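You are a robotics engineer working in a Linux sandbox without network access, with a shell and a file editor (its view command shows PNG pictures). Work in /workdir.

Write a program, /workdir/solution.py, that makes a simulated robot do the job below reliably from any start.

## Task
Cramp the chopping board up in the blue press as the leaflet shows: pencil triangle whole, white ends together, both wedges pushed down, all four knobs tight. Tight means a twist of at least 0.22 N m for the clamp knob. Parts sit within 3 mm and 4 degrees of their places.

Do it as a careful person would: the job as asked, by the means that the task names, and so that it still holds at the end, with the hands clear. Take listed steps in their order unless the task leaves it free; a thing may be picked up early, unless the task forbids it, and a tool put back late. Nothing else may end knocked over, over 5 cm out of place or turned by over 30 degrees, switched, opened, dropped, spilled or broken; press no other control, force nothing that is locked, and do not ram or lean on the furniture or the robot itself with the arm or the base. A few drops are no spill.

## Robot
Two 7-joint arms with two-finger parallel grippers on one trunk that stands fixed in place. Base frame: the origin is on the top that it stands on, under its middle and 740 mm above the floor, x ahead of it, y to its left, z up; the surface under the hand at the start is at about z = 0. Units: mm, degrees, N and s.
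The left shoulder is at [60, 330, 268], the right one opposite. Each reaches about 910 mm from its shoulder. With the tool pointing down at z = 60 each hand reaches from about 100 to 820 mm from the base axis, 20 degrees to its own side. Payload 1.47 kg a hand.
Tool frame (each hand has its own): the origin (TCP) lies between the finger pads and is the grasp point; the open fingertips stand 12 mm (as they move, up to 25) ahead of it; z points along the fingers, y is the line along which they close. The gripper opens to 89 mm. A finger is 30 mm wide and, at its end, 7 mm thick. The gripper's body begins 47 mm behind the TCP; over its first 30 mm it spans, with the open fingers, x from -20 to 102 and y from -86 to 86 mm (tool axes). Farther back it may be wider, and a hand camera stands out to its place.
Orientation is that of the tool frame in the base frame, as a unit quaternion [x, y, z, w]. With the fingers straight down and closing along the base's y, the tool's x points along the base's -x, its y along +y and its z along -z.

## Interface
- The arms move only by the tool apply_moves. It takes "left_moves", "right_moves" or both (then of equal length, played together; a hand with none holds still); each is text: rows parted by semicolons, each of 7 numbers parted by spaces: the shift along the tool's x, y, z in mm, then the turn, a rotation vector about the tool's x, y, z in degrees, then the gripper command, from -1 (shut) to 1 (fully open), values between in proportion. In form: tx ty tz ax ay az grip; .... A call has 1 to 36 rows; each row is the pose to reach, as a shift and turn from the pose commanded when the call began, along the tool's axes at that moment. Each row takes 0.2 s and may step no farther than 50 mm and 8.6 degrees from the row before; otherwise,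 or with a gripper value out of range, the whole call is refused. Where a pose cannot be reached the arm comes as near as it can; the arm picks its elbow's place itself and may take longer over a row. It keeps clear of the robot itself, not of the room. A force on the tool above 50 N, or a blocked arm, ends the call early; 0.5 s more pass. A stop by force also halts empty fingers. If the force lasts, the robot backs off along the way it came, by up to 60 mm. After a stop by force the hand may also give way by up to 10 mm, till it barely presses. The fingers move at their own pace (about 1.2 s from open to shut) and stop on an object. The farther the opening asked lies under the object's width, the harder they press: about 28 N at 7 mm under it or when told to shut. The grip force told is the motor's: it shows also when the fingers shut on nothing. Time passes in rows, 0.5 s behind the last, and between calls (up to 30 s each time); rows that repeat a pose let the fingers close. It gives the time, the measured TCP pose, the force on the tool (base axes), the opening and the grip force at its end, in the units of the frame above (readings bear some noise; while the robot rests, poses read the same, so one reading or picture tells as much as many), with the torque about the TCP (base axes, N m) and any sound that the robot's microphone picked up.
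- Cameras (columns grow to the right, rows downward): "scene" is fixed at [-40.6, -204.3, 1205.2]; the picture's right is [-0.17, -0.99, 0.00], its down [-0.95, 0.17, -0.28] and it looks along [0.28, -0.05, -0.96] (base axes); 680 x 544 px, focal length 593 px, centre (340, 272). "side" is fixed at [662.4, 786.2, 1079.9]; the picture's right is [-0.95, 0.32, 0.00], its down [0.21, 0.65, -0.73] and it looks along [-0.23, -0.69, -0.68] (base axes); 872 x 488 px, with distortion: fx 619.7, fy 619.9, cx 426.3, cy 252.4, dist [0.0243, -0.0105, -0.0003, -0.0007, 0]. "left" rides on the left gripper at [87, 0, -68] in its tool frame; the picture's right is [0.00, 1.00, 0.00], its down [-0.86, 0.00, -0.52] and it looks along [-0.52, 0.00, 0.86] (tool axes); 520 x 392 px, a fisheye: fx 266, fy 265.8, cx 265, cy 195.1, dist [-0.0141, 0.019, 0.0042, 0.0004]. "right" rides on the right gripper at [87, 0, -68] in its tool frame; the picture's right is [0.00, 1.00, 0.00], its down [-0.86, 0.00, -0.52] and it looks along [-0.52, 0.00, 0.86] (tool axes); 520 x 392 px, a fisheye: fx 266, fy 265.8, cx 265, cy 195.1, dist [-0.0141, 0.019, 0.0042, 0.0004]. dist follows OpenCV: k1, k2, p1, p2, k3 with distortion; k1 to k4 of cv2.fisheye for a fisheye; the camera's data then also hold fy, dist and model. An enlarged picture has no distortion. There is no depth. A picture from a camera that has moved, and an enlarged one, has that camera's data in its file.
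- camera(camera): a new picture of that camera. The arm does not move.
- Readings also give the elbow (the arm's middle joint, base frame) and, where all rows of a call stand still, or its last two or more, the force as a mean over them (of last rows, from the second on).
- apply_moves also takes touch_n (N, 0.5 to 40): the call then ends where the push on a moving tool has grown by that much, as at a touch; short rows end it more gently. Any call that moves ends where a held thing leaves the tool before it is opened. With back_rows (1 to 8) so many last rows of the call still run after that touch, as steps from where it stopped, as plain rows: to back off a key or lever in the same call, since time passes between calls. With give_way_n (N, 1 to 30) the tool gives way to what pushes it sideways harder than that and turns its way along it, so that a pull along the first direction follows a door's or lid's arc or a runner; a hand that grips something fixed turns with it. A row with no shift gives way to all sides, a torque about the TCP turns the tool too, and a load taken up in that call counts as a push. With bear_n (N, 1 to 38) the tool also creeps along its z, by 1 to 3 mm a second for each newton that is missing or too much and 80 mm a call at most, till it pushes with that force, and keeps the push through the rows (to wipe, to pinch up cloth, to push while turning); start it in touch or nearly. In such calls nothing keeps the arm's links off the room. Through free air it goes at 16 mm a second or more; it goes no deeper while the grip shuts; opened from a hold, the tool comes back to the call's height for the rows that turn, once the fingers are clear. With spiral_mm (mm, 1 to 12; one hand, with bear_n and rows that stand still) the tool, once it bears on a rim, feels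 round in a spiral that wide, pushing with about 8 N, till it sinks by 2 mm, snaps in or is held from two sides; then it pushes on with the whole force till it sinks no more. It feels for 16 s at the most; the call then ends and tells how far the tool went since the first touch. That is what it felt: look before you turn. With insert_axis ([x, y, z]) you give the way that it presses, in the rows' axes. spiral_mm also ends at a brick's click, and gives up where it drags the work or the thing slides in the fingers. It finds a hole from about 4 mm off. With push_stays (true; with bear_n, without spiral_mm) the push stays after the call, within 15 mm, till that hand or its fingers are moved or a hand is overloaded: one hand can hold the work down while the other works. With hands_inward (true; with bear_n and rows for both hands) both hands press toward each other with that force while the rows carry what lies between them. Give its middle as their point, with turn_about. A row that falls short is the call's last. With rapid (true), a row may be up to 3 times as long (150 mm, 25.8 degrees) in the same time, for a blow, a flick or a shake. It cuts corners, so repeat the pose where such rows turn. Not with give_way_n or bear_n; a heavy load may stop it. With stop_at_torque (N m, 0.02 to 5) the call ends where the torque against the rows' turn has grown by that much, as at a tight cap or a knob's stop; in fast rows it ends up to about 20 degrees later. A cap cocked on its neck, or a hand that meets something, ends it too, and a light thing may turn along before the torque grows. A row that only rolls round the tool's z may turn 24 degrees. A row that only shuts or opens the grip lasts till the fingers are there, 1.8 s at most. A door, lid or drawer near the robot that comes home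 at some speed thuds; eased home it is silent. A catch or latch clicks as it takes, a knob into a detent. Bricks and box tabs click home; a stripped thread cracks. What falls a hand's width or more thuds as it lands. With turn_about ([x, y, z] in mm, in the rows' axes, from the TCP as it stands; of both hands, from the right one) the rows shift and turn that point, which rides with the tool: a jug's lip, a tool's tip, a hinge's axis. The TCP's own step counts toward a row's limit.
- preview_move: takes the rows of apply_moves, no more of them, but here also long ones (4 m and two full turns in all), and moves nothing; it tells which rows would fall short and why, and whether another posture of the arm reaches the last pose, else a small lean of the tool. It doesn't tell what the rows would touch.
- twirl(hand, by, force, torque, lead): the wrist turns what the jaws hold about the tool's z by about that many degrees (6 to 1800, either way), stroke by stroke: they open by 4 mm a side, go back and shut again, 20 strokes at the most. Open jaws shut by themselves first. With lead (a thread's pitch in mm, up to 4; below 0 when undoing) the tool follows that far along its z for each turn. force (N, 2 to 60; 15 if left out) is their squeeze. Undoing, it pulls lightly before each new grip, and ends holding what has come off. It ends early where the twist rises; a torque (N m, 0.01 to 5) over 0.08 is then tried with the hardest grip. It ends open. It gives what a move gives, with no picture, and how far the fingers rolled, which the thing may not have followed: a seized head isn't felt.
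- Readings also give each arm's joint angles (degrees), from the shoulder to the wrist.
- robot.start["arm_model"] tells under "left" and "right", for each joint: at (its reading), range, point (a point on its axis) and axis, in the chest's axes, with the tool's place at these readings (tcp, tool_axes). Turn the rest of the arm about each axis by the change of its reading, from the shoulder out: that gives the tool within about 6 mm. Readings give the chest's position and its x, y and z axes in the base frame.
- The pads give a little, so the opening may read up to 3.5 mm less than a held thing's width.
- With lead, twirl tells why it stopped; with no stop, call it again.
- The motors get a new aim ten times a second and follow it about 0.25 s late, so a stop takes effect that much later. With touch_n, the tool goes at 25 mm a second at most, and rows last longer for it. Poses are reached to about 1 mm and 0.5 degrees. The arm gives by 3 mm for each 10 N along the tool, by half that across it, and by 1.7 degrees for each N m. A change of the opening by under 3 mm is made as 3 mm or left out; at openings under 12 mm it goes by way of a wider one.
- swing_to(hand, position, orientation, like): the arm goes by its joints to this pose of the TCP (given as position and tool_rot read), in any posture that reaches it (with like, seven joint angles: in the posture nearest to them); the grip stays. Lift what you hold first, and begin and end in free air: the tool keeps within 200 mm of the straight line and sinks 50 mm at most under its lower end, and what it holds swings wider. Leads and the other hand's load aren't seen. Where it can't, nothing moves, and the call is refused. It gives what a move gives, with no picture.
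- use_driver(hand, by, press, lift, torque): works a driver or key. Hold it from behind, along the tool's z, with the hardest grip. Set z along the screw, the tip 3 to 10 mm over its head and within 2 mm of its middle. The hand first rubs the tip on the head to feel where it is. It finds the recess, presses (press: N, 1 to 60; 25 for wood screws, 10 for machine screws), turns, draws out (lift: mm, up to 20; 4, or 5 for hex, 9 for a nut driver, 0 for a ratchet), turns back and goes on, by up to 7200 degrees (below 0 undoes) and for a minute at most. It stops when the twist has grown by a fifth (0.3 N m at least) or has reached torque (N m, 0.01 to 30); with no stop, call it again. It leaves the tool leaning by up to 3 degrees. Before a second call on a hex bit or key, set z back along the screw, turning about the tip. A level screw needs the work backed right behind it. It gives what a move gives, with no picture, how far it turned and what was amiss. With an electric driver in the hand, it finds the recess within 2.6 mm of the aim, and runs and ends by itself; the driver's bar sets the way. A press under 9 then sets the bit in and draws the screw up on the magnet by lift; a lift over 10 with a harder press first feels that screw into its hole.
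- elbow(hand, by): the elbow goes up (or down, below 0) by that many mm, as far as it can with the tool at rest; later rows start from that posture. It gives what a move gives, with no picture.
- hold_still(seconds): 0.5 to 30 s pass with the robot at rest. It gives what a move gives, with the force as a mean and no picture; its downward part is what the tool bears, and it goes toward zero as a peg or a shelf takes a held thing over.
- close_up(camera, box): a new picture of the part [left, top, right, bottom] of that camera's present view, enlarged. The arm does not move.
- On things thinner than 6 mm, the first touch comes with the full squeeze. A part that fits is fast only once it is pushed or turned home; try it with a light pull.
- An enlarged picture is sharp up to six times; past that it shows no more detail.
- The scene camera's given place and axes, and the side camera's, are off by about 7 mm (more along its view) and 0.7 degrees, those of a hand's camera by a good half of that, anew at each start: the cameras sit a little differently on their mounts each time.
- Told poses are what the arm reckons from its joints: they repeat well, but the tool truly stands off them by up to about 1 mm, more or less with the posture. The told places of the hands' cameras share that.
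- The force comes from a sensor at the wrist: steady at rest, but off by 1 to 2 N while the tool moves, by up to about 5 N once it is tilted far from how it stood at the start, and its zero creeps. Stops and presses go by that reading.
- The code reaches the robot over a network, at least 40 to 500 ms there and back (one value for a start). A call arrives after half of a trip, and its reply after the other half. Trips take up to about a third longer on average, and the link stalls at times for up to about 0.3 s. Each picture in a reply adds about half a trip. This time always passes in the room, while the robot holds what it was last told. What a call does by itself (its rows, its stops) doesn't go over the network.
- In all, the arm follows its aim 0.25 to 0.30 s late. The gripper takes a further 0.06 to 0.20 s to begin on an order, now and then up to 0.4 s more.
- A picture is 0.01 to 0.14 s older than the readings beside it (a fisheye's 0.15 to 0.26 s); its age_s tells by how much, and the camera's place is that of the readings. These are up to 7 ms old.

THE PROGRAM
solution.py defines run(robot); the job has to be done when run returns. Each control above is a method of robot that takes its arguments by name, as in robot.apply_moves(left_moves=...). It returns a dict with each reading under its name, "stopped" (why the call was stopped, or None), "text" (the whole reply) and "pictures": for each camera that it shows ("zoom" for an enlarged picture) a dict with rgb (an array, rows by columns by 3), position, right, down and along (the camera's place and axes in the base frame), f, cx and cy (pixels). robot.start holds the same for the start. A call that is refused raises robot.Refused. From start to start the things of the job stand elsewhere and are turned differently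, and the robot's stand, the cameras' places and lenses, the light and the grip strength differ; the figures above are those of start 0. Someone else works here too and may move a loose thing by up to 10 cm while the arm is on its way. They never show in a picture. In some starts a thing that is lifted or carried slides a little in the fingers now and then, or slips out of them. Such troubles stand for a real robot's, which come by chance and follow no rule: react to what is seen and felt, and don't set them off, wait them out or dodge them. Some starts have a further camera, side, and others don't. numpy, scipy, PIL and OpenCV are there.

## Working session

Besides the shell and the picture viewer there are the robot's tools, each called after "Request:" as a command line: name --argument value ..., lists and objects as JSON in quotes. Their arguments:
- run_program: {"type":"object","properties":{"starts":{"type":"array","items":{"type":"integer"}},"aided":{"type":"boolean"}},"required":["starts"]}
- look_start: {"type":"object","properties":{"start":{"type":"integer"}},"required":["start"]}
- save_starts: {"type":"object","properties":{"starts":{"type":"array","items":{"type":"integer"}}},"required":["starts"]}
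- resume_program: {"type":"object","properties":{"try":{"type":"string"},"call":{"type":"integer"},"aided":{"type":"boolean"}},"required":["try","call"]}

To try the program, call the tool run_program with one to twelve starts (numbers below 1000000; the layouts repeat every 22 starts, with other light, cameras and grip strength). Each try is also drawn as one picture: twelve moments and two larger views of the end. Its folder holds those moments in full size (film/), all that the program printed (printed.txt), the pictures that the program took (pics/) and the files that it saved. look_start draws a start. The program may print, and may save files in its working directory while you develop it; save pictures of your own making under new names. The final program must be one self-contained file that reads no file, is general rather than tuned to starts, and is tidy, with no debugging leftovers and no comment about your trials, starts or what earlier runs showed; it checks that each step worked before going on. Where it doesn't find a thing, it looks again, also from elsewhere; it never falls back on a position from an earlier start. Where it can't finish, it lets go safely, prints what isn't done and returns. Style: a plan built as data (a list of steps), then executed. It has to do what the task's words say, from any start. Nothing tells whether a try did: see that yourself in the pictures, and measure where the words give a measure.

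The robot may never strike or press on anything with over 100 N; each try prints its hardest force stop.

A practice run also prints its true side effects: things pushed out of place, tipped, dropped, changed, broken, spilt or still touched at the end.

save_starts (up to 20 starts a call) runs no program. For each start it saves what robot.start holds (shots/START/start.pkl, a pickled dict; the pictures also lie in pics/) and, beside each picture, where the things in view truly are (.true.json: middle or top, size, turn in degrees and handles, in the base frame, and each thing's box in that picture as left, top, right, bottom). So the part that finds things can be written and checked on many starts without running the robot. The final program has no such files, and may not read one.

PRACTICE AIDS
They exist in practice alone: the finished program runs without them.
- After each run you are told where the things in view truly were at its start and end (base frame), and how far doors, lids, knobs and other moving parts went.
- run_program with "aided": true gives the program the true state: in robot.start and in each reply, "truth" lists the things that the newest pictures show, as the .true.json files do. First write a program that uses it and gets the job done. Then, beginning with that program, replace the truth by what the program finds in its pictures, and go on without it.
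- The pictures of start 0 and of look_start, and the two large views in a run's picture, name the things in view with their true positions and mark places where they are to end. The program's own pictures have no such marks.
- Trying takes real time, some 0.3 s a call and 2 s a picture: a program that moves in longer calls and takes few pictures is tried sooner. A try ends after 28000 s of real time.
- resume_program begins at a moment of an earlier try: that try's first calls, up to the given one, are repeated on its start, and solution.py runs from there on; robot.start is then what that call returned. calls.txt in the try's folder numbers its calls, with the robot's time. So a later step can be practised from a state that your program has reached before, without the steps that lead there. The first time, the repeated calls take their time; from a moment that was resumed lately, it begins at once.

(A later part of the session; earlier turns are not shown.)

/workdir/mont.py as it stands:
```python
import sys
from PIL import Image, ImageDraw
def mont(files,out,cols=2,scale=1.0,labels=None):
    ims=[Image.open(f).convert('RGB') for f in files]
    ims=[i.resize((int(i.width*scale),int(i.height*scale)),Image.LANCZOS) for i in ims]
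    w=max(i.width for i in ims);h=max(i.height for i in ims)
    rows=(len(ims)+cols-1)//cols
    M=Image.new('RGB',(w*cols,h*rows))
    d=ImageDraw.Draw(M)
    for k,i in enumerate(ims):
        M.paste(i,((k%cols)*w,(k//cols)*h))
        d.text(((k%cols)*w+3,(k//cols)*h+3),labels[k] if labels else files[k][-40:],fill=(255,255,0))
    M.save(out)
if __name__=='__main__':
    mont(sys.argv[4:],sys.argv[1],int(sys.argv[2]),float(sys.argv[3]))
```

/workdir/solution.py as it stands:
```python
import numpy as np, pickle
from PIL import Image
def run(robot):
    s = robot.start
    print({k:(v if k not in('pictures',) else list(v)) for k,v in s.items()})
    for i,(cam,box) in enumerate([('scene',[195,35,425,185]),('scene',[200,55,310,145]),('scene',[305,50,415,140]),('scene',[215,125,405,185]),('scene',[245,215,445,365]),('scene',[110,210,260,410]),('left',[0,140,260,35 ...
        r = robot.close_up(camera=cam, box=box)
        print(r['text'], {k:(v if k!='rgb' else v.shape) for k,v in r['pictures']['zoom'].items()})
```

View /workdir/v/a.png

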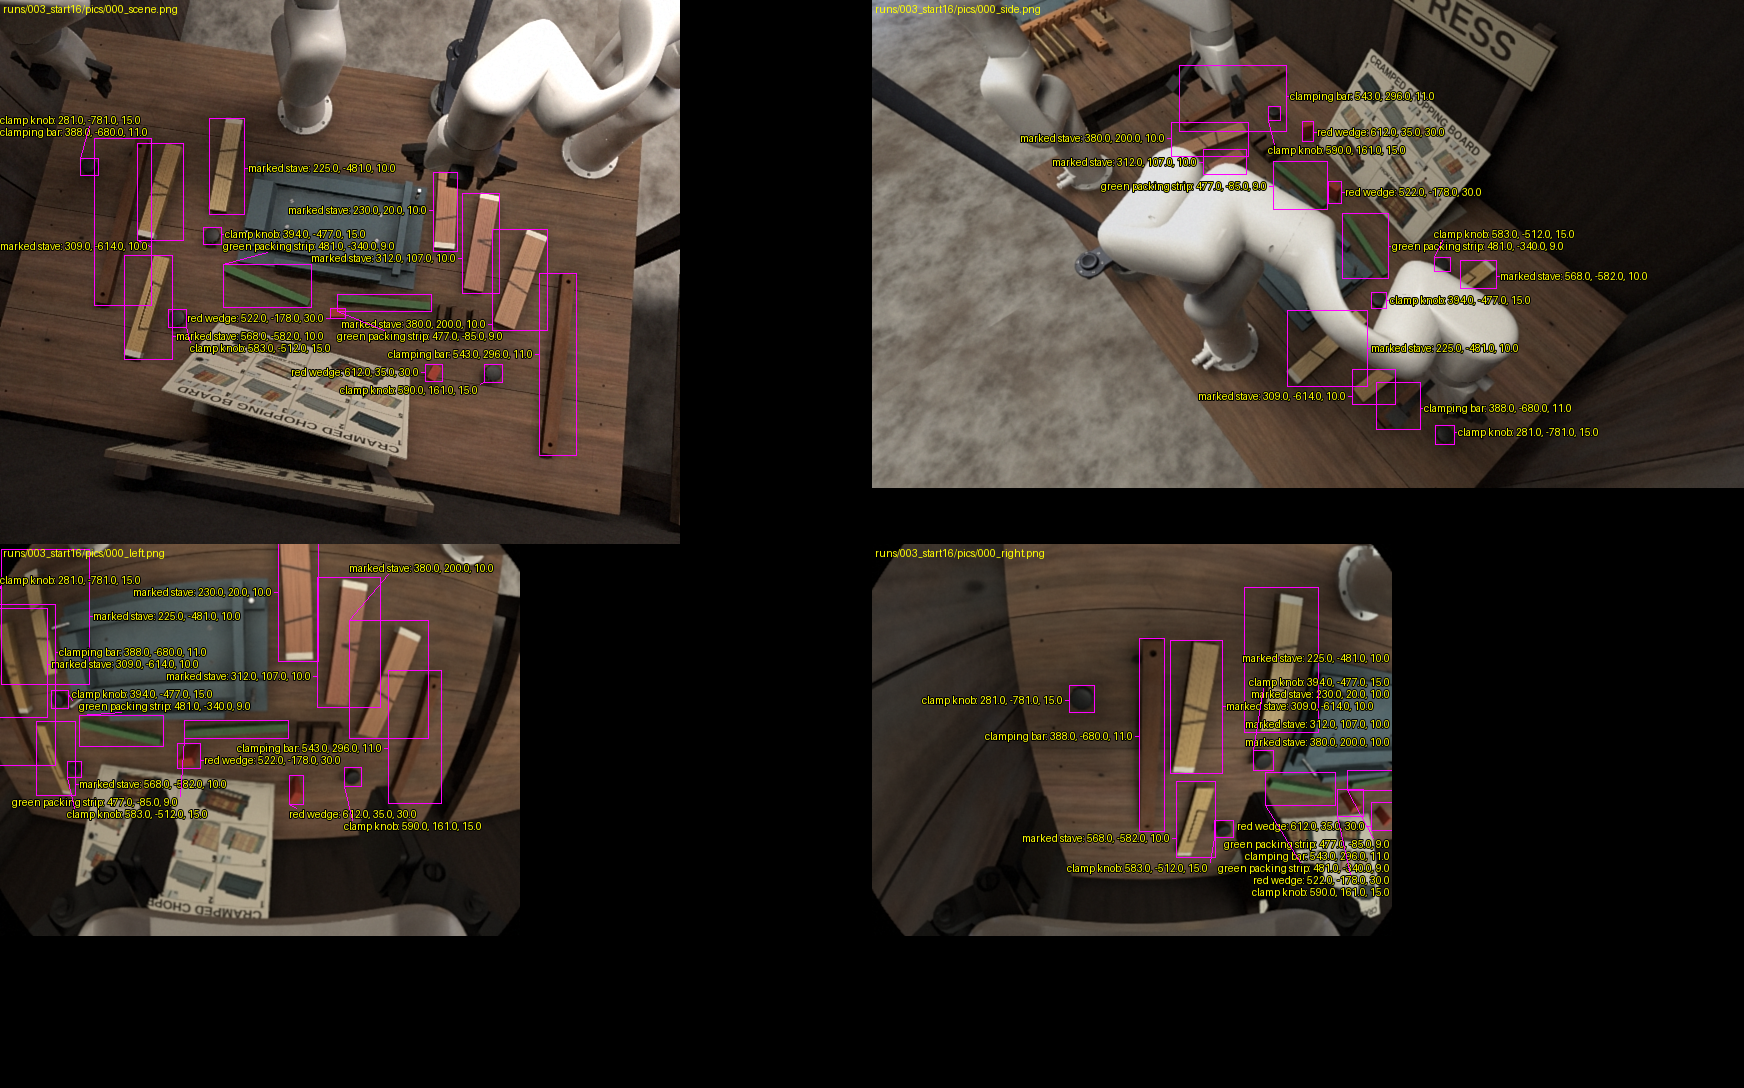

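```bash
cd /workdir; mkdir -p dev; cat > dev/x_base.py <<'EOF'
import numpy as np, pickle, time
import cv2
from scipy.spatial.transform import Rotation as Rot

def down(yaw, pitch=0.0):
    return (Rot.from_euler('z', yaw, degrees=True).as_matrix() @ np.diag([1., -1., -1.])
            @ Rot.from_euler('y', pitch, degrees=True).as_matrix())

def gripcmd(w):
    return float(np.clip(w / 89.0 * 2 - 1, -1, 1))

LOG = []
class Arm:
    def __init__(self, robot, side):
        self.robot, self.side = robot, side
        self.take(robot.start)
        self.p, self.R = self.mp.copy(), self.mR.copy()
        self.w = 89.0 if self.width > 80 else 0.0
        az = np.degrees(np.arctan2(self.p[1] - (330 if side == 'left' else -330), self.p[0] - 60))
        y = np.degrees(np.arctan2(self.R[1, 0], self.R[0, 0]))
        j7 = self.q[6] * (1 if side == 'left' else -1)
        self.yaw = y + 360 * round((az + j7 - y) / 360)
        self.pitch = 0.0
    def take(self, r):
        s = self.side
        self.r = r
        self.mp = np.array(r[s + '_position'], float)
        self.mR = Rot.from_quat(r[s + '_tool_rot']).as_matrix()
        self.f = np.array(r[s + '_force']); self.m = np.array(r[s + '_moment'])
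        self.width = r[s + '_gripper_width']; self.q = np.array(r[s + '_joint angles'])
    def show(self, tag=''):
        e = Rot.from_matrix(self.mR @ self.R.T).as_rotvec(degrees=True)
        print(f"{tag} t={self.r['time']} {self.side} p={self.mp} err={np.round(self.mp-self.p,1)} rot={np.round(e,2)} f={self.f} m={self.m} w={self.width} gf={self.r[self.side+'_grasp_force']} q={self.q} stop={self.r['stopped']} pics={list(self.r.get('pictures',{}))}")
    def send(self, poses, **kw):
        rows = []
        for p, R, w in poses:
            t = self.R.T @ (p - self.p); a = Rot.from_matrix(self.R.T @ R).as_rotvec(degrees=True)
            rows.append(' '.join('%.3f' % v for v in [*t, *a, gripcmd(w)]))
        r = self.robot.apply_moves(**{self.side + '_moves': '; '.join(rows)}, **kw)
        self.take(r)
        self.p, self.R, self.w = poses[-1]
        return r
    def go(self, p=None, yaw=None, pitch=None, w=None, step=45.0, hold=0, tag='', **kw):
        p = self.p if p is None else np.array(p, float)
        yaw = self.yaw if yaw is None else yaw
        pitch = self.pitch if pitch is None else pitch
        w = self.w if w is None else w
        n = int(max(1, np.ceil(np.linalg.norm(p - self.p) / step), np.ceil(np.hypot(yaw - self.yaw, pitch - self.pitch) / 8.0)))
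        poses = [(self.p + (p - self.p) * k / n, down(self.yaw + (yaw - self.yaw) * k / n, self.pitch + (pitch - self.pitch) * k / n), w) for k in range(1, n + 1)]
        poses += [poses[-1]] * hold
        size = 20 if abs(yaw - self.yaw) > 160 else 36
        for i in range(0, len(poses), size):
            r = self.send(poses[i:i + size], **kw)
            if r['stopped']: break
        self.yaw, self.pitch = yaw, pitch
        self.show(tag)
        if r['stopped'] or kw:
            print('   ', [l for l in r['text'].split('\n') if not l.startswith(('left_', 'right_', 'chest', 'time'))])
        if r['stopped'] or 'bear_n' in kw:
            self.p = self.mp.copy()
        return r
    def pic(self, box=None, cam=None):
        cam = cam or self.side
        r = self.robot.close_up(camera=cam, box=box) if box else self.robot.camera(camera=cam)
        return r['pictures']['zoom' if box else cam]
EOF
cat > dev/e1.py <<'EOF'
def run(robot):
    L, R = Arm(robot, 'left'), Arm(robot, 'right')
    print(L.yaw, R.yaw)
    t=time.time()
    R.go([250,-600,280], yaw=-90); print(R.r['text'], R.r.keys())
    L.go([400,150,280], yaw=-180)
    for p,yaw,pitch in [([280,-330,250],0,0),([260,-255,250],0,0),([380,-255,250],0,25),([330,-130,170],0,10),([330,-380,170],0,10),([300,-330,170],-90,0),([300,-140,170],-90,0),([300,-200,170],90,0),([300,-400,170],90,0)]:
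        R.go(p,yaw,pitch)
        R.pic()
    R.go([300,-300,120],90,0)
    R.pic()
    R.pic([160,30,360,230])
    R.go([300,-560,250],0,0)
    R.go([250,-700,300],-60,0)
    L.go([400,264,100],-180,0); L.pic(); L.pic([200,20,330,150])
    L.go([327,150,100],-90,0); L.pic(); 
    L.go([426,100,80],-90,0); L.pic(); 
    L.go([426,250,250],-90,0)
    L.pic(cam='scene',box=[245,215,445,365])
    L.pic(cam='side',box=[380,200,520,340])
    L.pic(cam='side',box=[380,340,540,470])
    print(time.time()-t)
EOF
cat dev/x_base.py dev/e1.py > solution.py
```

```text
(no output)
```

Request:
run_program --starts '[0]'

```text
start 0: the program ran to its end; ended at 44 s after 37 calls; force stops 0; side effects: none; picture: runs/004_start0/film.png
truly, at the start (base frame, mm): marked stave middle [238.0, -575.0, 10.0], turned 104.0 degrees; marked stave middle [241.0, -19.0, 10.0], turned 86.0 degrees; marked stave middle [214.0, -490.0, 10.0], turned -94.0 degrees; marked stave middle [247.0, 131.0, 10.0], turned -90.0 degrees; marked stave middle [265.0, -664.0, 10.0], turned 93.0 degrees; marked stave middle [259.0, 49.0, 10.0], turned -91.0 degrees; green packing strip middle [437.0, -165.0, 9.0], turned -19.0 degrees; clamping bar middle [297.0, 191.0, 11.0], turned -2.0 degrees; red wedge middle [589.0, 13.0, 30.0], turned 21.0 degrees; green packing strip middle [441.0, -428.0, 9.0], turned 19.0 degrees; clamping bar middle [485.0, -821.0, 11.0], turned -174.0 degrees; red wedge middle [327.0, 264.0, 30.0], turned -160.0 degrees; clamp knob middle [425.0, -747.0, 15.0], turned 9.0 degrees; clamp knob middle [531.0, -565.0, 15.0], turned 93.0 degrees; clamp knob middle [556.0, -679.0, 15.0], turned -150.0 degrees; clamp knob middle [426.0, 126.0, 15.0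], turned -119.0 degrees
truly, at the end (base frame, mm): marked stave middle [238.0, -575.0, 10.0], turned 104.0 degrees; marked stave middle [241.0, -19.0, 10.0], turned 86.0 degrees; marked stave middle [214.0, -490.0, 10.0], turned -94.0 degrees; marked stave middle [247.0, 131.0, 10.0], turned -90.0 degrees; marked stave middle [265.0, -664.0, 10.0], turned 93.0 degrees; marked stave middle [259.0, 49.0, 10.0], turned -91.0 degrees; green packing strip middle [437.0, -165.0, 9.0], turned -19.0 degrees; clamping bar middle [297.0, 191.0, 11.0], turned -2.0 degrees; red wedge middle [589.0, 13.0, 30.0], turned 21.0 degrees; green packing strip middle [441.0, -428.0, 9.0], turned 19.0 degrees; clamping bar middle [485.0, -821.0, 11.0], turned -174.0 degrees; red wedge middle [327.0, 264.0, 30.0], turned -160.0 degrees; clamp knob middle [425.0, -747.0, 15.0], turned 9.0 degrees; clamp knob middle [531.0, -565.0, 15.0], turned 93.0 degrees; clamp knob middle [556.0, -679.0, 15.0], turned -150.0 degrees; clamp knob middle [426.0, 126.0, 15.0], turned -119.0 degrees
 -44.   52.  153.7  35.9  53.2  10.8] stop=None pics=[]
 t=14.2 right p=[ 330.2 -380.   169.5] err=[ 0.2  0.  -0.5] rot=[0.33 0.02 0.14] f=[ 0.  -0.1  0. ] m=[ 0.01 -0.01  0.  ] w=89.0 gf=0.1 q=[-28.1 -47.9  16.9 166.5  19.7  52.  -26.8] stop=None pics=[]
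 t=17.3 right p=[ 300.6 -329.8  170.5] err=[0.6 0.2 0.5] rot=[ 0.08 -0.08 -0.08] f=[ 0.  -0.1  0. ] m=[ 0.01 -0.01  0.  ] w=89.0 gf=0.0 q=[-43.9 -59.   40.1 161.7  35.2  73.5  58.3] stop=None pics=[]
 t=19.8 right p=[ 300.8 -140.9  170. ] err=[ 0.8 -0.9  0. ] rot=[0.16 0.   0.16] f=[0.2 0.  0.3] m=[-0.01  0.02  0.01] w=89.0 gf=0.0 q=[-32.4 -62.7  59.8 149.3  51.3  80.4  84. ] stop=None pics=[]
 t=26.4 right p=[ 300.2 -199.5  170.3] err=[0.2 0.5 0.3] rot=[0.08 0.08 0.  ] f=[0.  0.4 0. ] m=[-0.07  0.    0.  ] w=89.0 gf=0.1 q=[  1.1 -40.6  26.3 158.3  19.4  60.8 -78.1] stop=None pics=[]
 t=28.2 right p=[ 300.1 -400.3  170.1] err=[ 0.1 -0.3  0.1] rot=[ 0.32  0.16 -0.16] f=[-0.2  0.   0. ] m=[ 0.   -0.04  0.01] w=89.0 gf=0.1 q=[ -17.5  -42.9    0.9  162.4    1.    60.8 -107.2] stop=None pics=[]
 t=29.5 right p=[ 299.9 -300.1  120.7] err=[-0.1 -0.1  0.7] rot=[-0.16  0.32 -0.16] f=[-0.2  0.5  0.6] m=[-0.07 -0.03  0.  ] w=89.0 gf=0.0 q=[ -4.8 -40.3  13.8 169.1  11.2  51.2 -91.1] stop=None pics=[]
 t=32.7 right p=[ 300.1 -560.4  250.7] err=[ 0.1 -0.4  0.7] rot=[0.46 0.23 0.  ] f=[-0.6  0.3  0.1] m=[-0.05 -0.1   0.  ] w=89.0 gf=0.1 q=[-48.3 -27.5   3.8 139.1   2.   68.8 -45.7] stop=None pics=[]
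 t=35.0 right p=[ 249.6 -700.1  300.9] err=[-0.4 -0.1  0.9] rot=[-0.16 -0.04 -0.26] f=[-0.2  0.2  0.2] m=[-0.03 -0.03 -0.01] w=89.0 gf=0.1 q=[-6.24e+01 -1.23e+01 -4.00e-01  1.18e+02 -1.00e-01  7.42e+01 -2.60e+00] stop=None pics=[]
 t=36.7 left p=[399.3 264.7  99.7] err=[-0.7  0.7 -0.3] rot=[-0.11  0.11 -0.  ] f=[ 0.1 -0.1  0. ] m=[0.02 0.02 0.01] w=89.0 gf=0.1 q=[  18.2  -11.1   -7.5  152.3   -2.2   38.9 -167.5] stop=None pics=[]
 t=39.9 left p=[327.  149.9  99.9] err=[ 0.  -0.1 -0.1] rot=[ 0.24 -0.24 -0.  ] f=[-0.2  0.1  0.1] m=[-0.02 -0.03  0.  ] w=89.0 gf=0.1 q=[ 17.3 -16.6  17.8 156.8   7.5  39.2 -61.5] stop=None pics=[]
 t=41.4 left p=[426.3  99.4  79.7] err=[ 0.3 -0.6 -0.3] rot=[ 0.16  0.   -0.16] f=[-0.1 -0.1  0. ] m=[0. 0. 0.] w=89.0 gf=0.1 q=[ 14.2   7.4  17.9 135.7  -4.   37.4 -55. ] stop=None pics=[]
 t=43.3 left p=[425.5 250.6 249.6] err=[-0.5  0.6 -0.4] rot=[ 0.   -0.16 -0.16] f=[ 0.  -0.3  0. ] m=[ 0.03  0.02 -0.01] w=89.0 gf=0.0 q=[  5.6 -19.5   6.  132.9   2.2  66.3 -79.8] stop=None pics=[]
30.25908398628235
```

```bash
cd /workdir; d=$(ls -d runs/*/ | tail -1); echo $d; cat $d/printed.txt; ls $d/pics | grep png
```

```text
runs/004_start0/
-180.11459163542042 -180.0
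 t=3.0 right p=[ 250.6 -599.   280.2] err=[0.6 1.  0.2] rot=[-0.24 -0.08  0.08] f=[-0.3 -0.3  0. ] m=[ 0.05 -0.04  0.  ] w=89.0 gf=0.1 q=[-61.3 -29.4   5.4 135.7   2.7  73.5  32.6] stop=None pics=[]
time: 3.0
left_position: [462.3, -17.5, 360.6]
left_tool_rot: [0.001, 1.0, 0.0, -0.001]
left_force: [0.0, 0.1, 0.0]
left_moment: [-0.01, -0.01, 0.0]
left_gripper_width: 89.0
left_grasp_force: 0.1
left_joint angles: [31.7, 11.8, 10.7, 80.8, -2.1, 87.7, -137.8]
left_elbow: [149.0, 264.0, 544.0]
right_position: [250.6, -599.0, 280.2]
right_tool_rot: [0.708, -0.707, 0.002, 0.001]
right_force: [-0.3, -0.3, 0.0]
right_moment: [0.05, -0.04, 0.0]
right_gripper_width: 89.0
right_grasp_force: 0.1
right_joint angles: [-61.3, -29.4, 5.4, 135.7, 2.7, 73.5, 32.6]
right_elbow: [17.1, -241.1, 549.1]
right joints allow a turn about the tool's z of: [210.0, -290.0]
chest position: [0.0, -0.0, 268.0]
chest axes: [[1.0, 0.0, 0.0], [0.0, 1.0, 0.0], [0.0, 0.0, 1.0]] dict_keys(['stopped', 'text', 'time', 'left_position', 'left_tool_rot', 'left_force', 'left_moment', 'left_gripper_width', 'left_grasp_force', 'left_joint angles', 'left_elbow', 'right_position', 'right_tool_rot', 'right_force', 'right_moment', 'right_gripper_width', 'right_grasp_force', 'right_joint angles', 'right_elbow', "right joints allow a turn about the tool's z of", 'chest position', 'chest axes', 'pictures'])
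 t=4.8 left p=[399.4 149.8 279.6] err=[-0.6 -0.2 -0.4] rot=[-0.11  0.11 -0.  ] f=[ 0.2 -0.1  0. ] m=[0.02 0.03 0.  ] w=89.0 gf=0.0 q=[  24.1  -18.1    3.3  126.8    1.2   71.3 -153.2] stop=None pics=[]
 t=7.8 right p=[ 279.6 -329.9  250.1] err=[-0.4  0.1  0.1] rot=[0.   0.   0.23] f=[0.1 0.3 0.2] m=[-0.05  0.01  0.  ] w=89.0 gf=0.0 q=[-20.4 -56.3  14.6 154.2  12.2  81.5 -14.2] stop=None pics=[]
 t=8.9 right p=[ 259.7 -255.3  249.8] err=[-0.3 -0.3 -0.2] rot=[-0.11 -0.11  0.  ] f=[0.2 0.  0. ] m=[-0.01  0.02  0.  ] w=89.0 gf=0.1 q=[-13.6 -61.9  23.2 154.2  20.4  85.8  -3.7] stop=None pics=[]
 t=10.4 right p=[ 380.3 -255.1  250.4] err=[ 0.3 -0.1  0.4] rot=[0.11 0.29 0.02] f=[ 0.3 -0.1  0.4] m=[0.01 0.05 0.  ] w=89.0 gf=0.1 q=[-16.7 -56.2  30.4 159.5  29.4  49.9  -7.8] stop=None pics=[]
 t=12.1 right p=[ 329.6 -129.3  170. ] err=[-0.4  0.7  0. ] rot=[0.09 0.02 0.24] f=[0.3 0.  0.4] m=[-0.01  0.05  0.  ] w=89.0 gf=0.1 q=[-13.2 -44.   52.  153.7  35.9  53.2  10.8] stop=None pics=[]
 t=14.2 right p=[ 330.2 -380.   169.5] err=[ 0.2  0.  -0.5] rot=[0.33 0.02 0.14] f=[ 0.  -0.1  0. ] m=[ 0.01 -0.01  0.  ] w=89.0 gf=0.1 q=[-28.1 -47.9  16.9 166.5  19.7  52.  -26.8] stop=None pics=[]
 t=17.3 right p=[ 300.6 -329.8  170.5] err=[0.6 0.2 0.5] rot=[ 0.08 -0.08 -0.08] f=[ 0.  -0.1  0. ] m=[ 0.01 -0.01  0.  ] w=89.0 gf=0.0 q=[-43.9 -59.   40.1 161.7  35.2  73.5  58.3] stop=None pics=[]
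 t=19.8 right p=[ 300.8 -140.9  170. ] err=[ 0.8 -0.9  0. ] rot=[0.16 0.   0.16] f=[0.2 0.  0.3] m=[-0.01  0.02  0.01] w=89.0 gf=0.0 q=[-32.4 -62.7  59.8 149.3  51.3  80.4  84. ] stop=None pics=[]
 t=26.4 right p=[ 300.2 -199.5  170.3] err=[0.2 0.5 0.3] rot=[0.08 0.08 0.  ] f=[0.  0.4 0. ] m=[-0.07  0.    0.  ] w=89.0 gf=0.1 q=[  1.1 -40.6  26.3 158.3  19.4  60.8 -78.1] stop=None pics=[]
 t=28.2 right p=[ 300.1 -400.3  170.1] err=[ 0.1 -0.3  0.1] rot=[ 0.32  0.16 -0.16] f=[-0.2  0.   0. ] m=[ 0.   -0.04  0.01] w=89.0 gf=0.1 q=[ -17.5  -42.9    0.9  162.4    1.    60.8 -107.2] stop=None pics=[]
 t=29.5 right p=[ 299.9 -300.1  120.7] err=[-0.1 -0.1  0.7] rot=[-0.16  0.32 -0.16] f=[-0.2  0.5  0.6] m=[-0.07 -0.03  0.  ] w=89.0 gf=0.0 q=[ -4.8 -40.3  13.8 169.1  11.2  51.2 -91.1] stop=None pics=[]
 t=32.7 right p=[ 300.1 -560.4  250.7] err=[ 0.1 -0.4  0.7] rot=[0.46 0.23 0.  ] f=[-0.6  0.3  0.1] m=[-0.05 -0.1   0.  ] w=89.0 gf=0.1 q=[-48.3 -27.5   3.8 139.1   2.   68.8 -45.7] stop=None pics=[]
 t=35.0 right p=[ 249.6 -700.1  300.9] err=[-0.4 -0.1  0.9] rot=[-0.16 -0.04 -0.26] f=[-0.2  0.2  0.2] m=[-0.03 -0.03 -0.01] w=89.0 gf=0.1 q=[-6.24e+01 -1.23e+01 -4.00e-01  1.18e+02 -1.00e-01  7.42e+01 -2.60e+00] stop=None pics=[]
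 t=36.7 left p=[399.3 264.7  99.7] err=[-0.7  0.7 -0.3] rot=[-0.11  0.11 -0.  ] f=[ 0.1 -0.1  0. ] m=[0.02 0.02 0.01] w=89.0 gf=0.1 q=[  18.2  -11.1   -7.5  152.3   -2.2   38.9 -167.5] stop=None pics=[]
 t=39.9 left p=[327.  149.9  99.9] err=[ 0.  -0.1 -0.1] rot=[ 0.24 -0.24 -0.  ] f=[-0.2  0.1  0.1] m=[-0.02 -0.03  0.  ] w=89.0 gf=0.1 q=[ 17.3 -16.6  17.8 156.8   7.5  39.2 -61.5] stop=None pics=[]
 t=41.4 left p=[426.3  99.4  79.7] err=[ 0.3 -0.6 -0.3] rot=[ 0.16  0.   -0.16] f=[-0.1 -0.1  0. ] m=[0. 0. 0.] w=89.0 gf=0.1 q=[ 14.2   7.4  17.9 135.7  -4.   37.4 -55. ] stop=None pics=[]
 t=43.3 left p=[425.5 250.6 249.6] err=[-0.5  0.6 -0.4] rot=[ 0.   -0.16 -0.16] f=[ 0.  -0.3  0. ] m=[ 0.03  0.02 -0.01] w=89.0 gf=0.0 q=[  5.6 -19.5   6.  132.9   2.2  66.3 -79.8] stop=None pics=[]
30.25908398628235
000_left.png
000_right.png
000_scene.png
000_side.png
005_right.png
007_right.png
009_right.png
011_right.png
014_right.png
016_right.png
019_right.png
023_right.png
025_right.png
027_right.png
028_zoom.png
033_left.png
034_zoom.png
037_left.png
039_left.png
041_zoom.png
042_zoom.png
043_zoom.png
```

```bash
cd /workdir; d=runs/004_start0/pics; python3 mont.py v/a.png 3 1 $d/{005,007,009,011,014,016,019,023,025}_right.png;  python3 mont.py v/b.png 3 1 $d/{028_zoom,033_left,034_zoom,037_left,039_left,041_zoom}.png; python3 mont.py v/c.png 2 1 $d/{042,043}_zoom.png; cat $d/028_zoom.json
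```

```text
{"position": [300.1, -213.9, 188.2], "right": [1.0, -0.0027, -0.0033], "down": [-0.0005, -0.8547, 0.519], "along": [-0.0042, -0.519, -0.8547], "f": 564.0, "cx": 274.4, "cy": 436.3, "age_s": 0.217}
```

View /workdir/v/a.png

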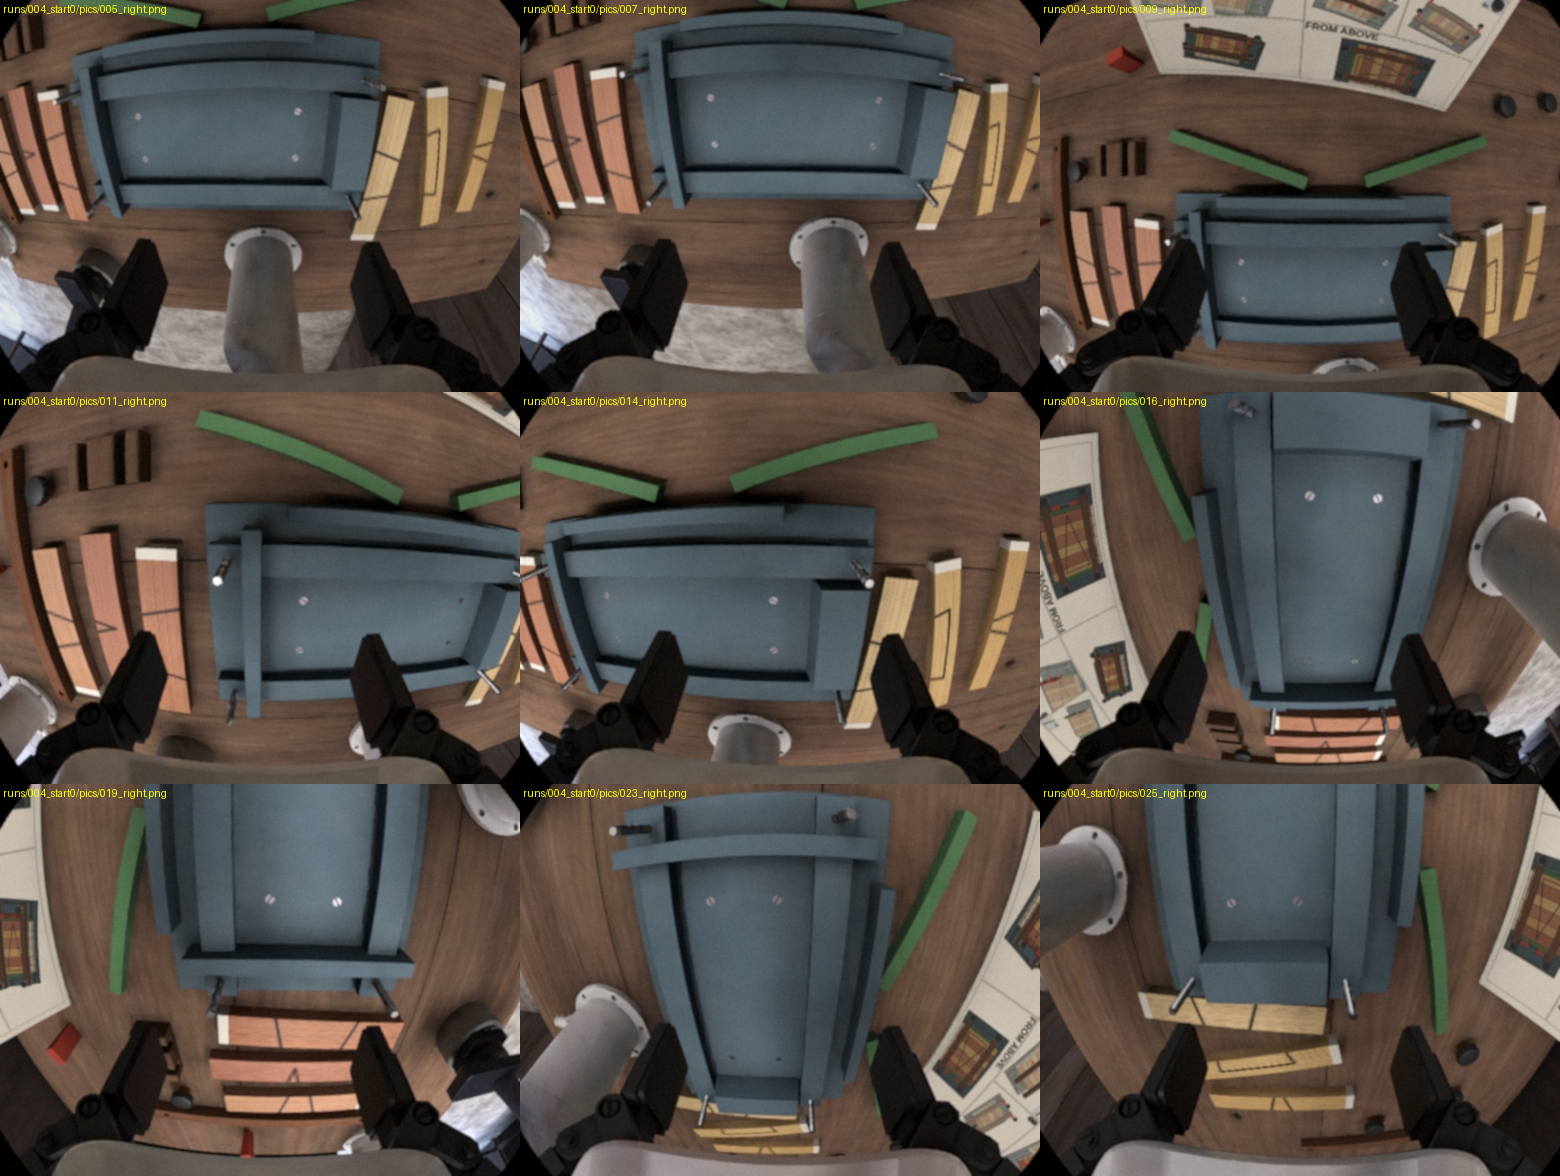

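View /workdir/v/b.png

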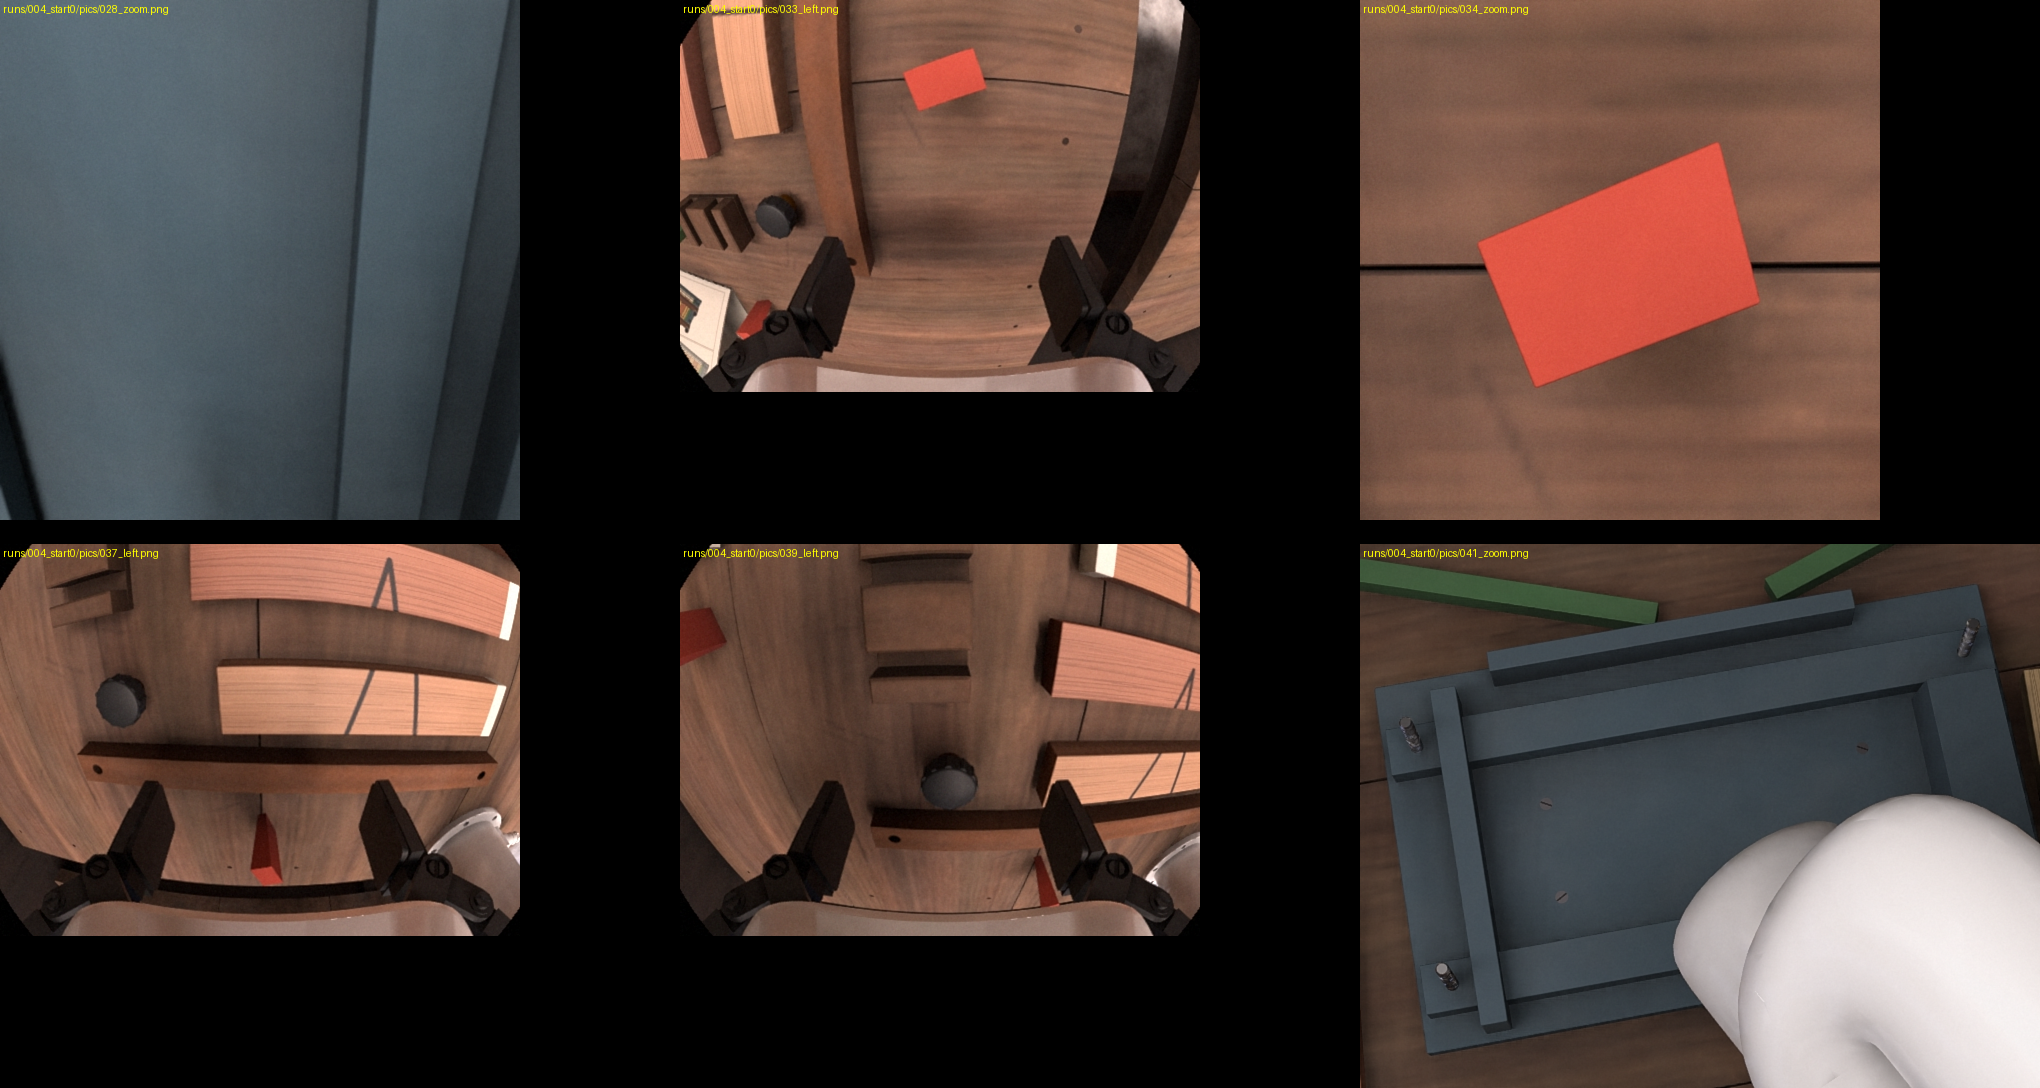

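View /workdir/v/c.png

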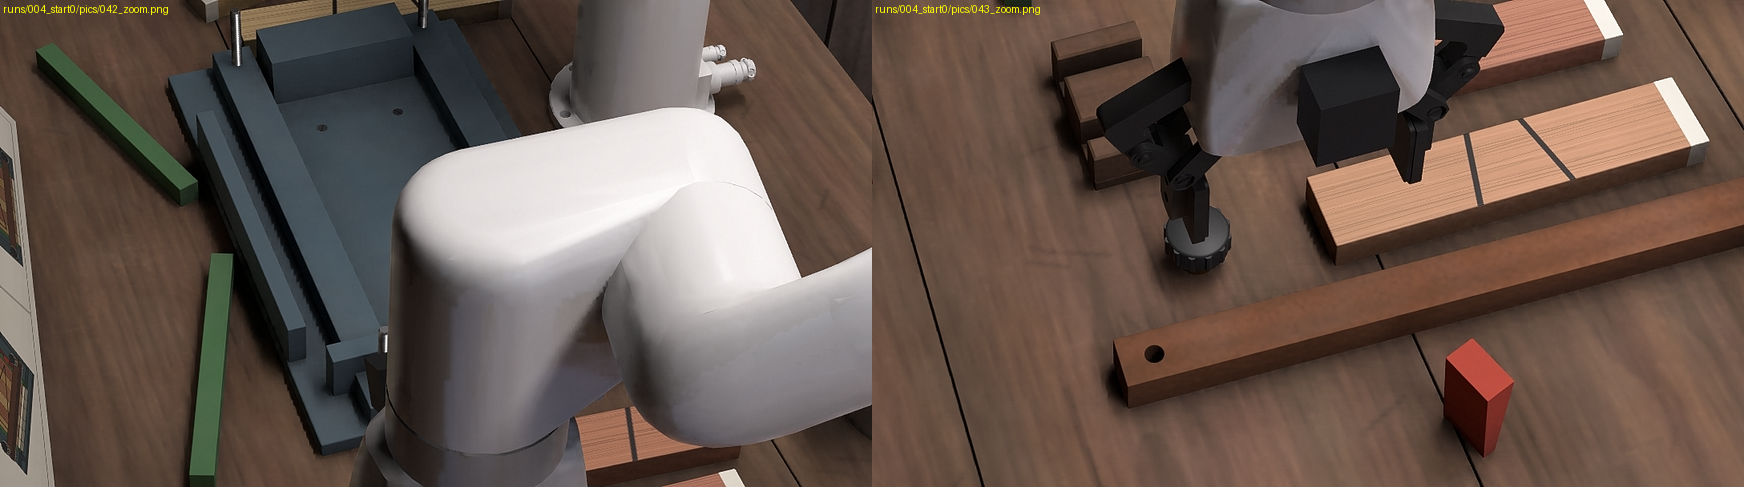

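```bash
cd /workdir; cat > dev/cam.py <<'EOF'
import numpy as np, json, cv2
from PIL import Image
def load(path):
    d=json.load(open(path.replace('.png','.json')))
    d['rgb']=np.array(Image.open(path).convert('RGB'))
    return d
class Cam:
    def __init__(s,d):
        s.d=d; s.rgb=d['rgb']; s.p=np.array(d['position'],float)
        R=np.array([d['right'],d['down'],d['along']],float).T
        u,_,vt=np.linalg.svd(R); s.R=u@vt
        s.f=np.array([d['f'],d.get('fy',d['f'])]); s.c=np.array([d['cx'],d['cy']])
        s.model=d.get('model'); s.k=d.get('dist')
    def proj(s,P):
        q=(np.asarray(P,float)-s.p)@s.R
        if s.model=='fisheye':
            r=np.hypot(q[...,0],q[...,1])+1e-9; t=np.arctan2(r,q[...,2]); t2=t*t;k=s.k
            td=t*(1+t2*(k[0]+t2*(k[1]+t2*(k[2]+t2*k[3]))))
            xy=q[...,:2]*(td/r)[...,None]
        else:
            xy=q[...,:2]/q[...,2:]
            if s.model=='radial':
                k=s.k;x,y=xy[...,0],xy[...,1];r2=x*x+y*y;g=1+r2*(k[0]+r2*(k[1]+r2*k[4]))
                xy=np.stack([x*g+2*k[2]*x*y+k[3]*(r2+2*x*x),y*g+k[2]*(r2+2*y*y)+2*k[3]*x*y],-1)
        return xy*s.f+s.c
    def ray(s,uv):
        xy=(np.asarray(uv,float)-s.c)/s.f
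        if s.model=='fisheye':
            td=np.linalg.norm(xy,axis=-1)+1e-9;t=td.copy();k=s.k
            for _ in range(8):
                t2=t*t;t=td/(1+t2*(k[0]+t2*(k[1]+t2*(k[2]+t2*k[3]))))
            q=np.concatenate([xy*(np.sin(t)/td)[...,None],np.cos(t)[...,None]],-1)
        else:
            q=np.concatenate([xy,np.ones(xy.shape[:-1]+(1,))],-1)
        q=q@s.R.T
        return q/np.linalg.norm(q,axis=-1,keepdims=True)
    def hit(s,uv,z):
        r=s.ray(uv);return s.p+r*((z-s.p[2])/r[...,2:])
def tri(obs):
    A=np.zeros((3,3));b=np.zeros(3)
    for c,uv in obs:
        r=c.ray(np.array(uv,float));M=np.eye(3)-np.outer(r,r);A+=M;b+=M@c.p
    P=np.linalg.solve(A,b)
    return P,[float(np.round(np.linalg.norm(c.proj(P)-uv),1)) for c,uv in obs]
EOF
python3 - <<'EOF'
import sys;sys.path.insert(0,'dev')
from cam import *
np.set_printoptions(precision=1,suppress=True)
names=['005','007','009','011','014','016','019','023','025']
C=[Cam(load(f'runs/004_start0/pics/{n}_right.png')) for n in names]
def T(name,*pts):
    obs=[]
    for x,y in pts:
        i=int(y//392)*3+int(x//520);obs.append((C[i],(x%520,y%392)))
    print(name,*tri(obs))
T('screw BL',(138,117),(710,98),(1241,262),(303,601),(269,900),(777,900))
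T('screw FL',(145,159),(714,144),(300,650),(337,902),(710,901))
T('screw BR',(298,111),(878,100),(773,601),(1309,496),(1298,901))
T('screw FR',(295,158),(873,146),(773,650),(1378,498),(1231,903))
T('stud BL',(218,580),(622,74),(1168,242),(851,815))
T('stud BR',(869,583),(961,78),(1246,412),(1352,1015))
T('stud FR',(1476,424),(1176,1010),(935,203))
T('stud FL',(613,831),(393,1013),(232,721))
T('fence top BL',(241,531),(876,839),(650,41))
T('fence top BR',(260,531),(879,859),(664,41))
T('fence top FL',(612,853),(248,716),(412,977))
T('block top BL',(820,590),(1275,453),(1328,962))
T('block top BR',(870,592),(1326,1005))
T('block top FL',(814,690),(1427,456),(1202,960))
T('block bot BL',(811,580),(1323,941))
T('plate BL',(205,503),(889,799),(1178,193))
T('plate BR',(875,508),(380,41),(1451,197))
T('backfence top L back',(288,508),(895,889),(158,932))
T('rail B, L back',(212,545),(858,796))
T('rail B, L front',(213,576),(817,794))
EOF
```

```text
screw BL [ 295.3 -169.2    9.2] [0.5, 1.8, 2.6, 1.2, 2.8, 3.7]
screw FL [ 235.1 -169.4   10.1] [1.0, 1.6, 0.2, 2.3, 2.8]
screw BR [ 294.7 -369.8    8.7] [0.6, 2.0, 1.3, 2.9, 3.1]
screw FR [ 233.9 -369.7    8.1] [0.4, 1.1, 2.0, 2.3, 3.1]
stud BL [340.6 -97.   76.7] [0.4, 1.6, 3.0, 5.8]
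stud BR [ 337.2 -440.6   74.1] [2.8, 3.9, 5.3, 5.9]
stud FR [ 187.  -443.7   72.1] [0.3, 2.1, 1.4]
stud FL [190.3 -97.7  76.6] [4.1, 1.8, 1.3]
fence top BL [ 368.9 -111.5   37.7] [1.2, 2.5, 1.4]
fence top BR [ 368.9 -127.5   39.4] [1.9, 2.1, 1.6]
fence top FL [ 158.3 -111.7   40. ] [1.2, 0.7, 0.2]
block top BL [ 320.3 -410.9   47.6] [2.4, 1.5, 3.6]
block top BR [ 318.9 -455.1   46.7] [1.7, 1.6]
block top FL [ 209.5 -412.7   44.6] [1.8, 2.5, 1.7]
block bot BL [ 317.1 -407.1   13. ] [2.3, 2.4]
plate BL [391.9 -72.5  -3.9] [1.4, 0.5, 0.9]
plate BR [ 389.5 -463.7   11.3] [0.1, 0.5, 0.5]
backfence top L back [ 389.2 -150.9   35.7] [3.6, 1.4, 3.7]
rail B, L back [354.9 -81.3  25.8] [2.5, 2.7]
rail B, L front [324.1 -80.5  20. ] [1.3, 1.4]
```

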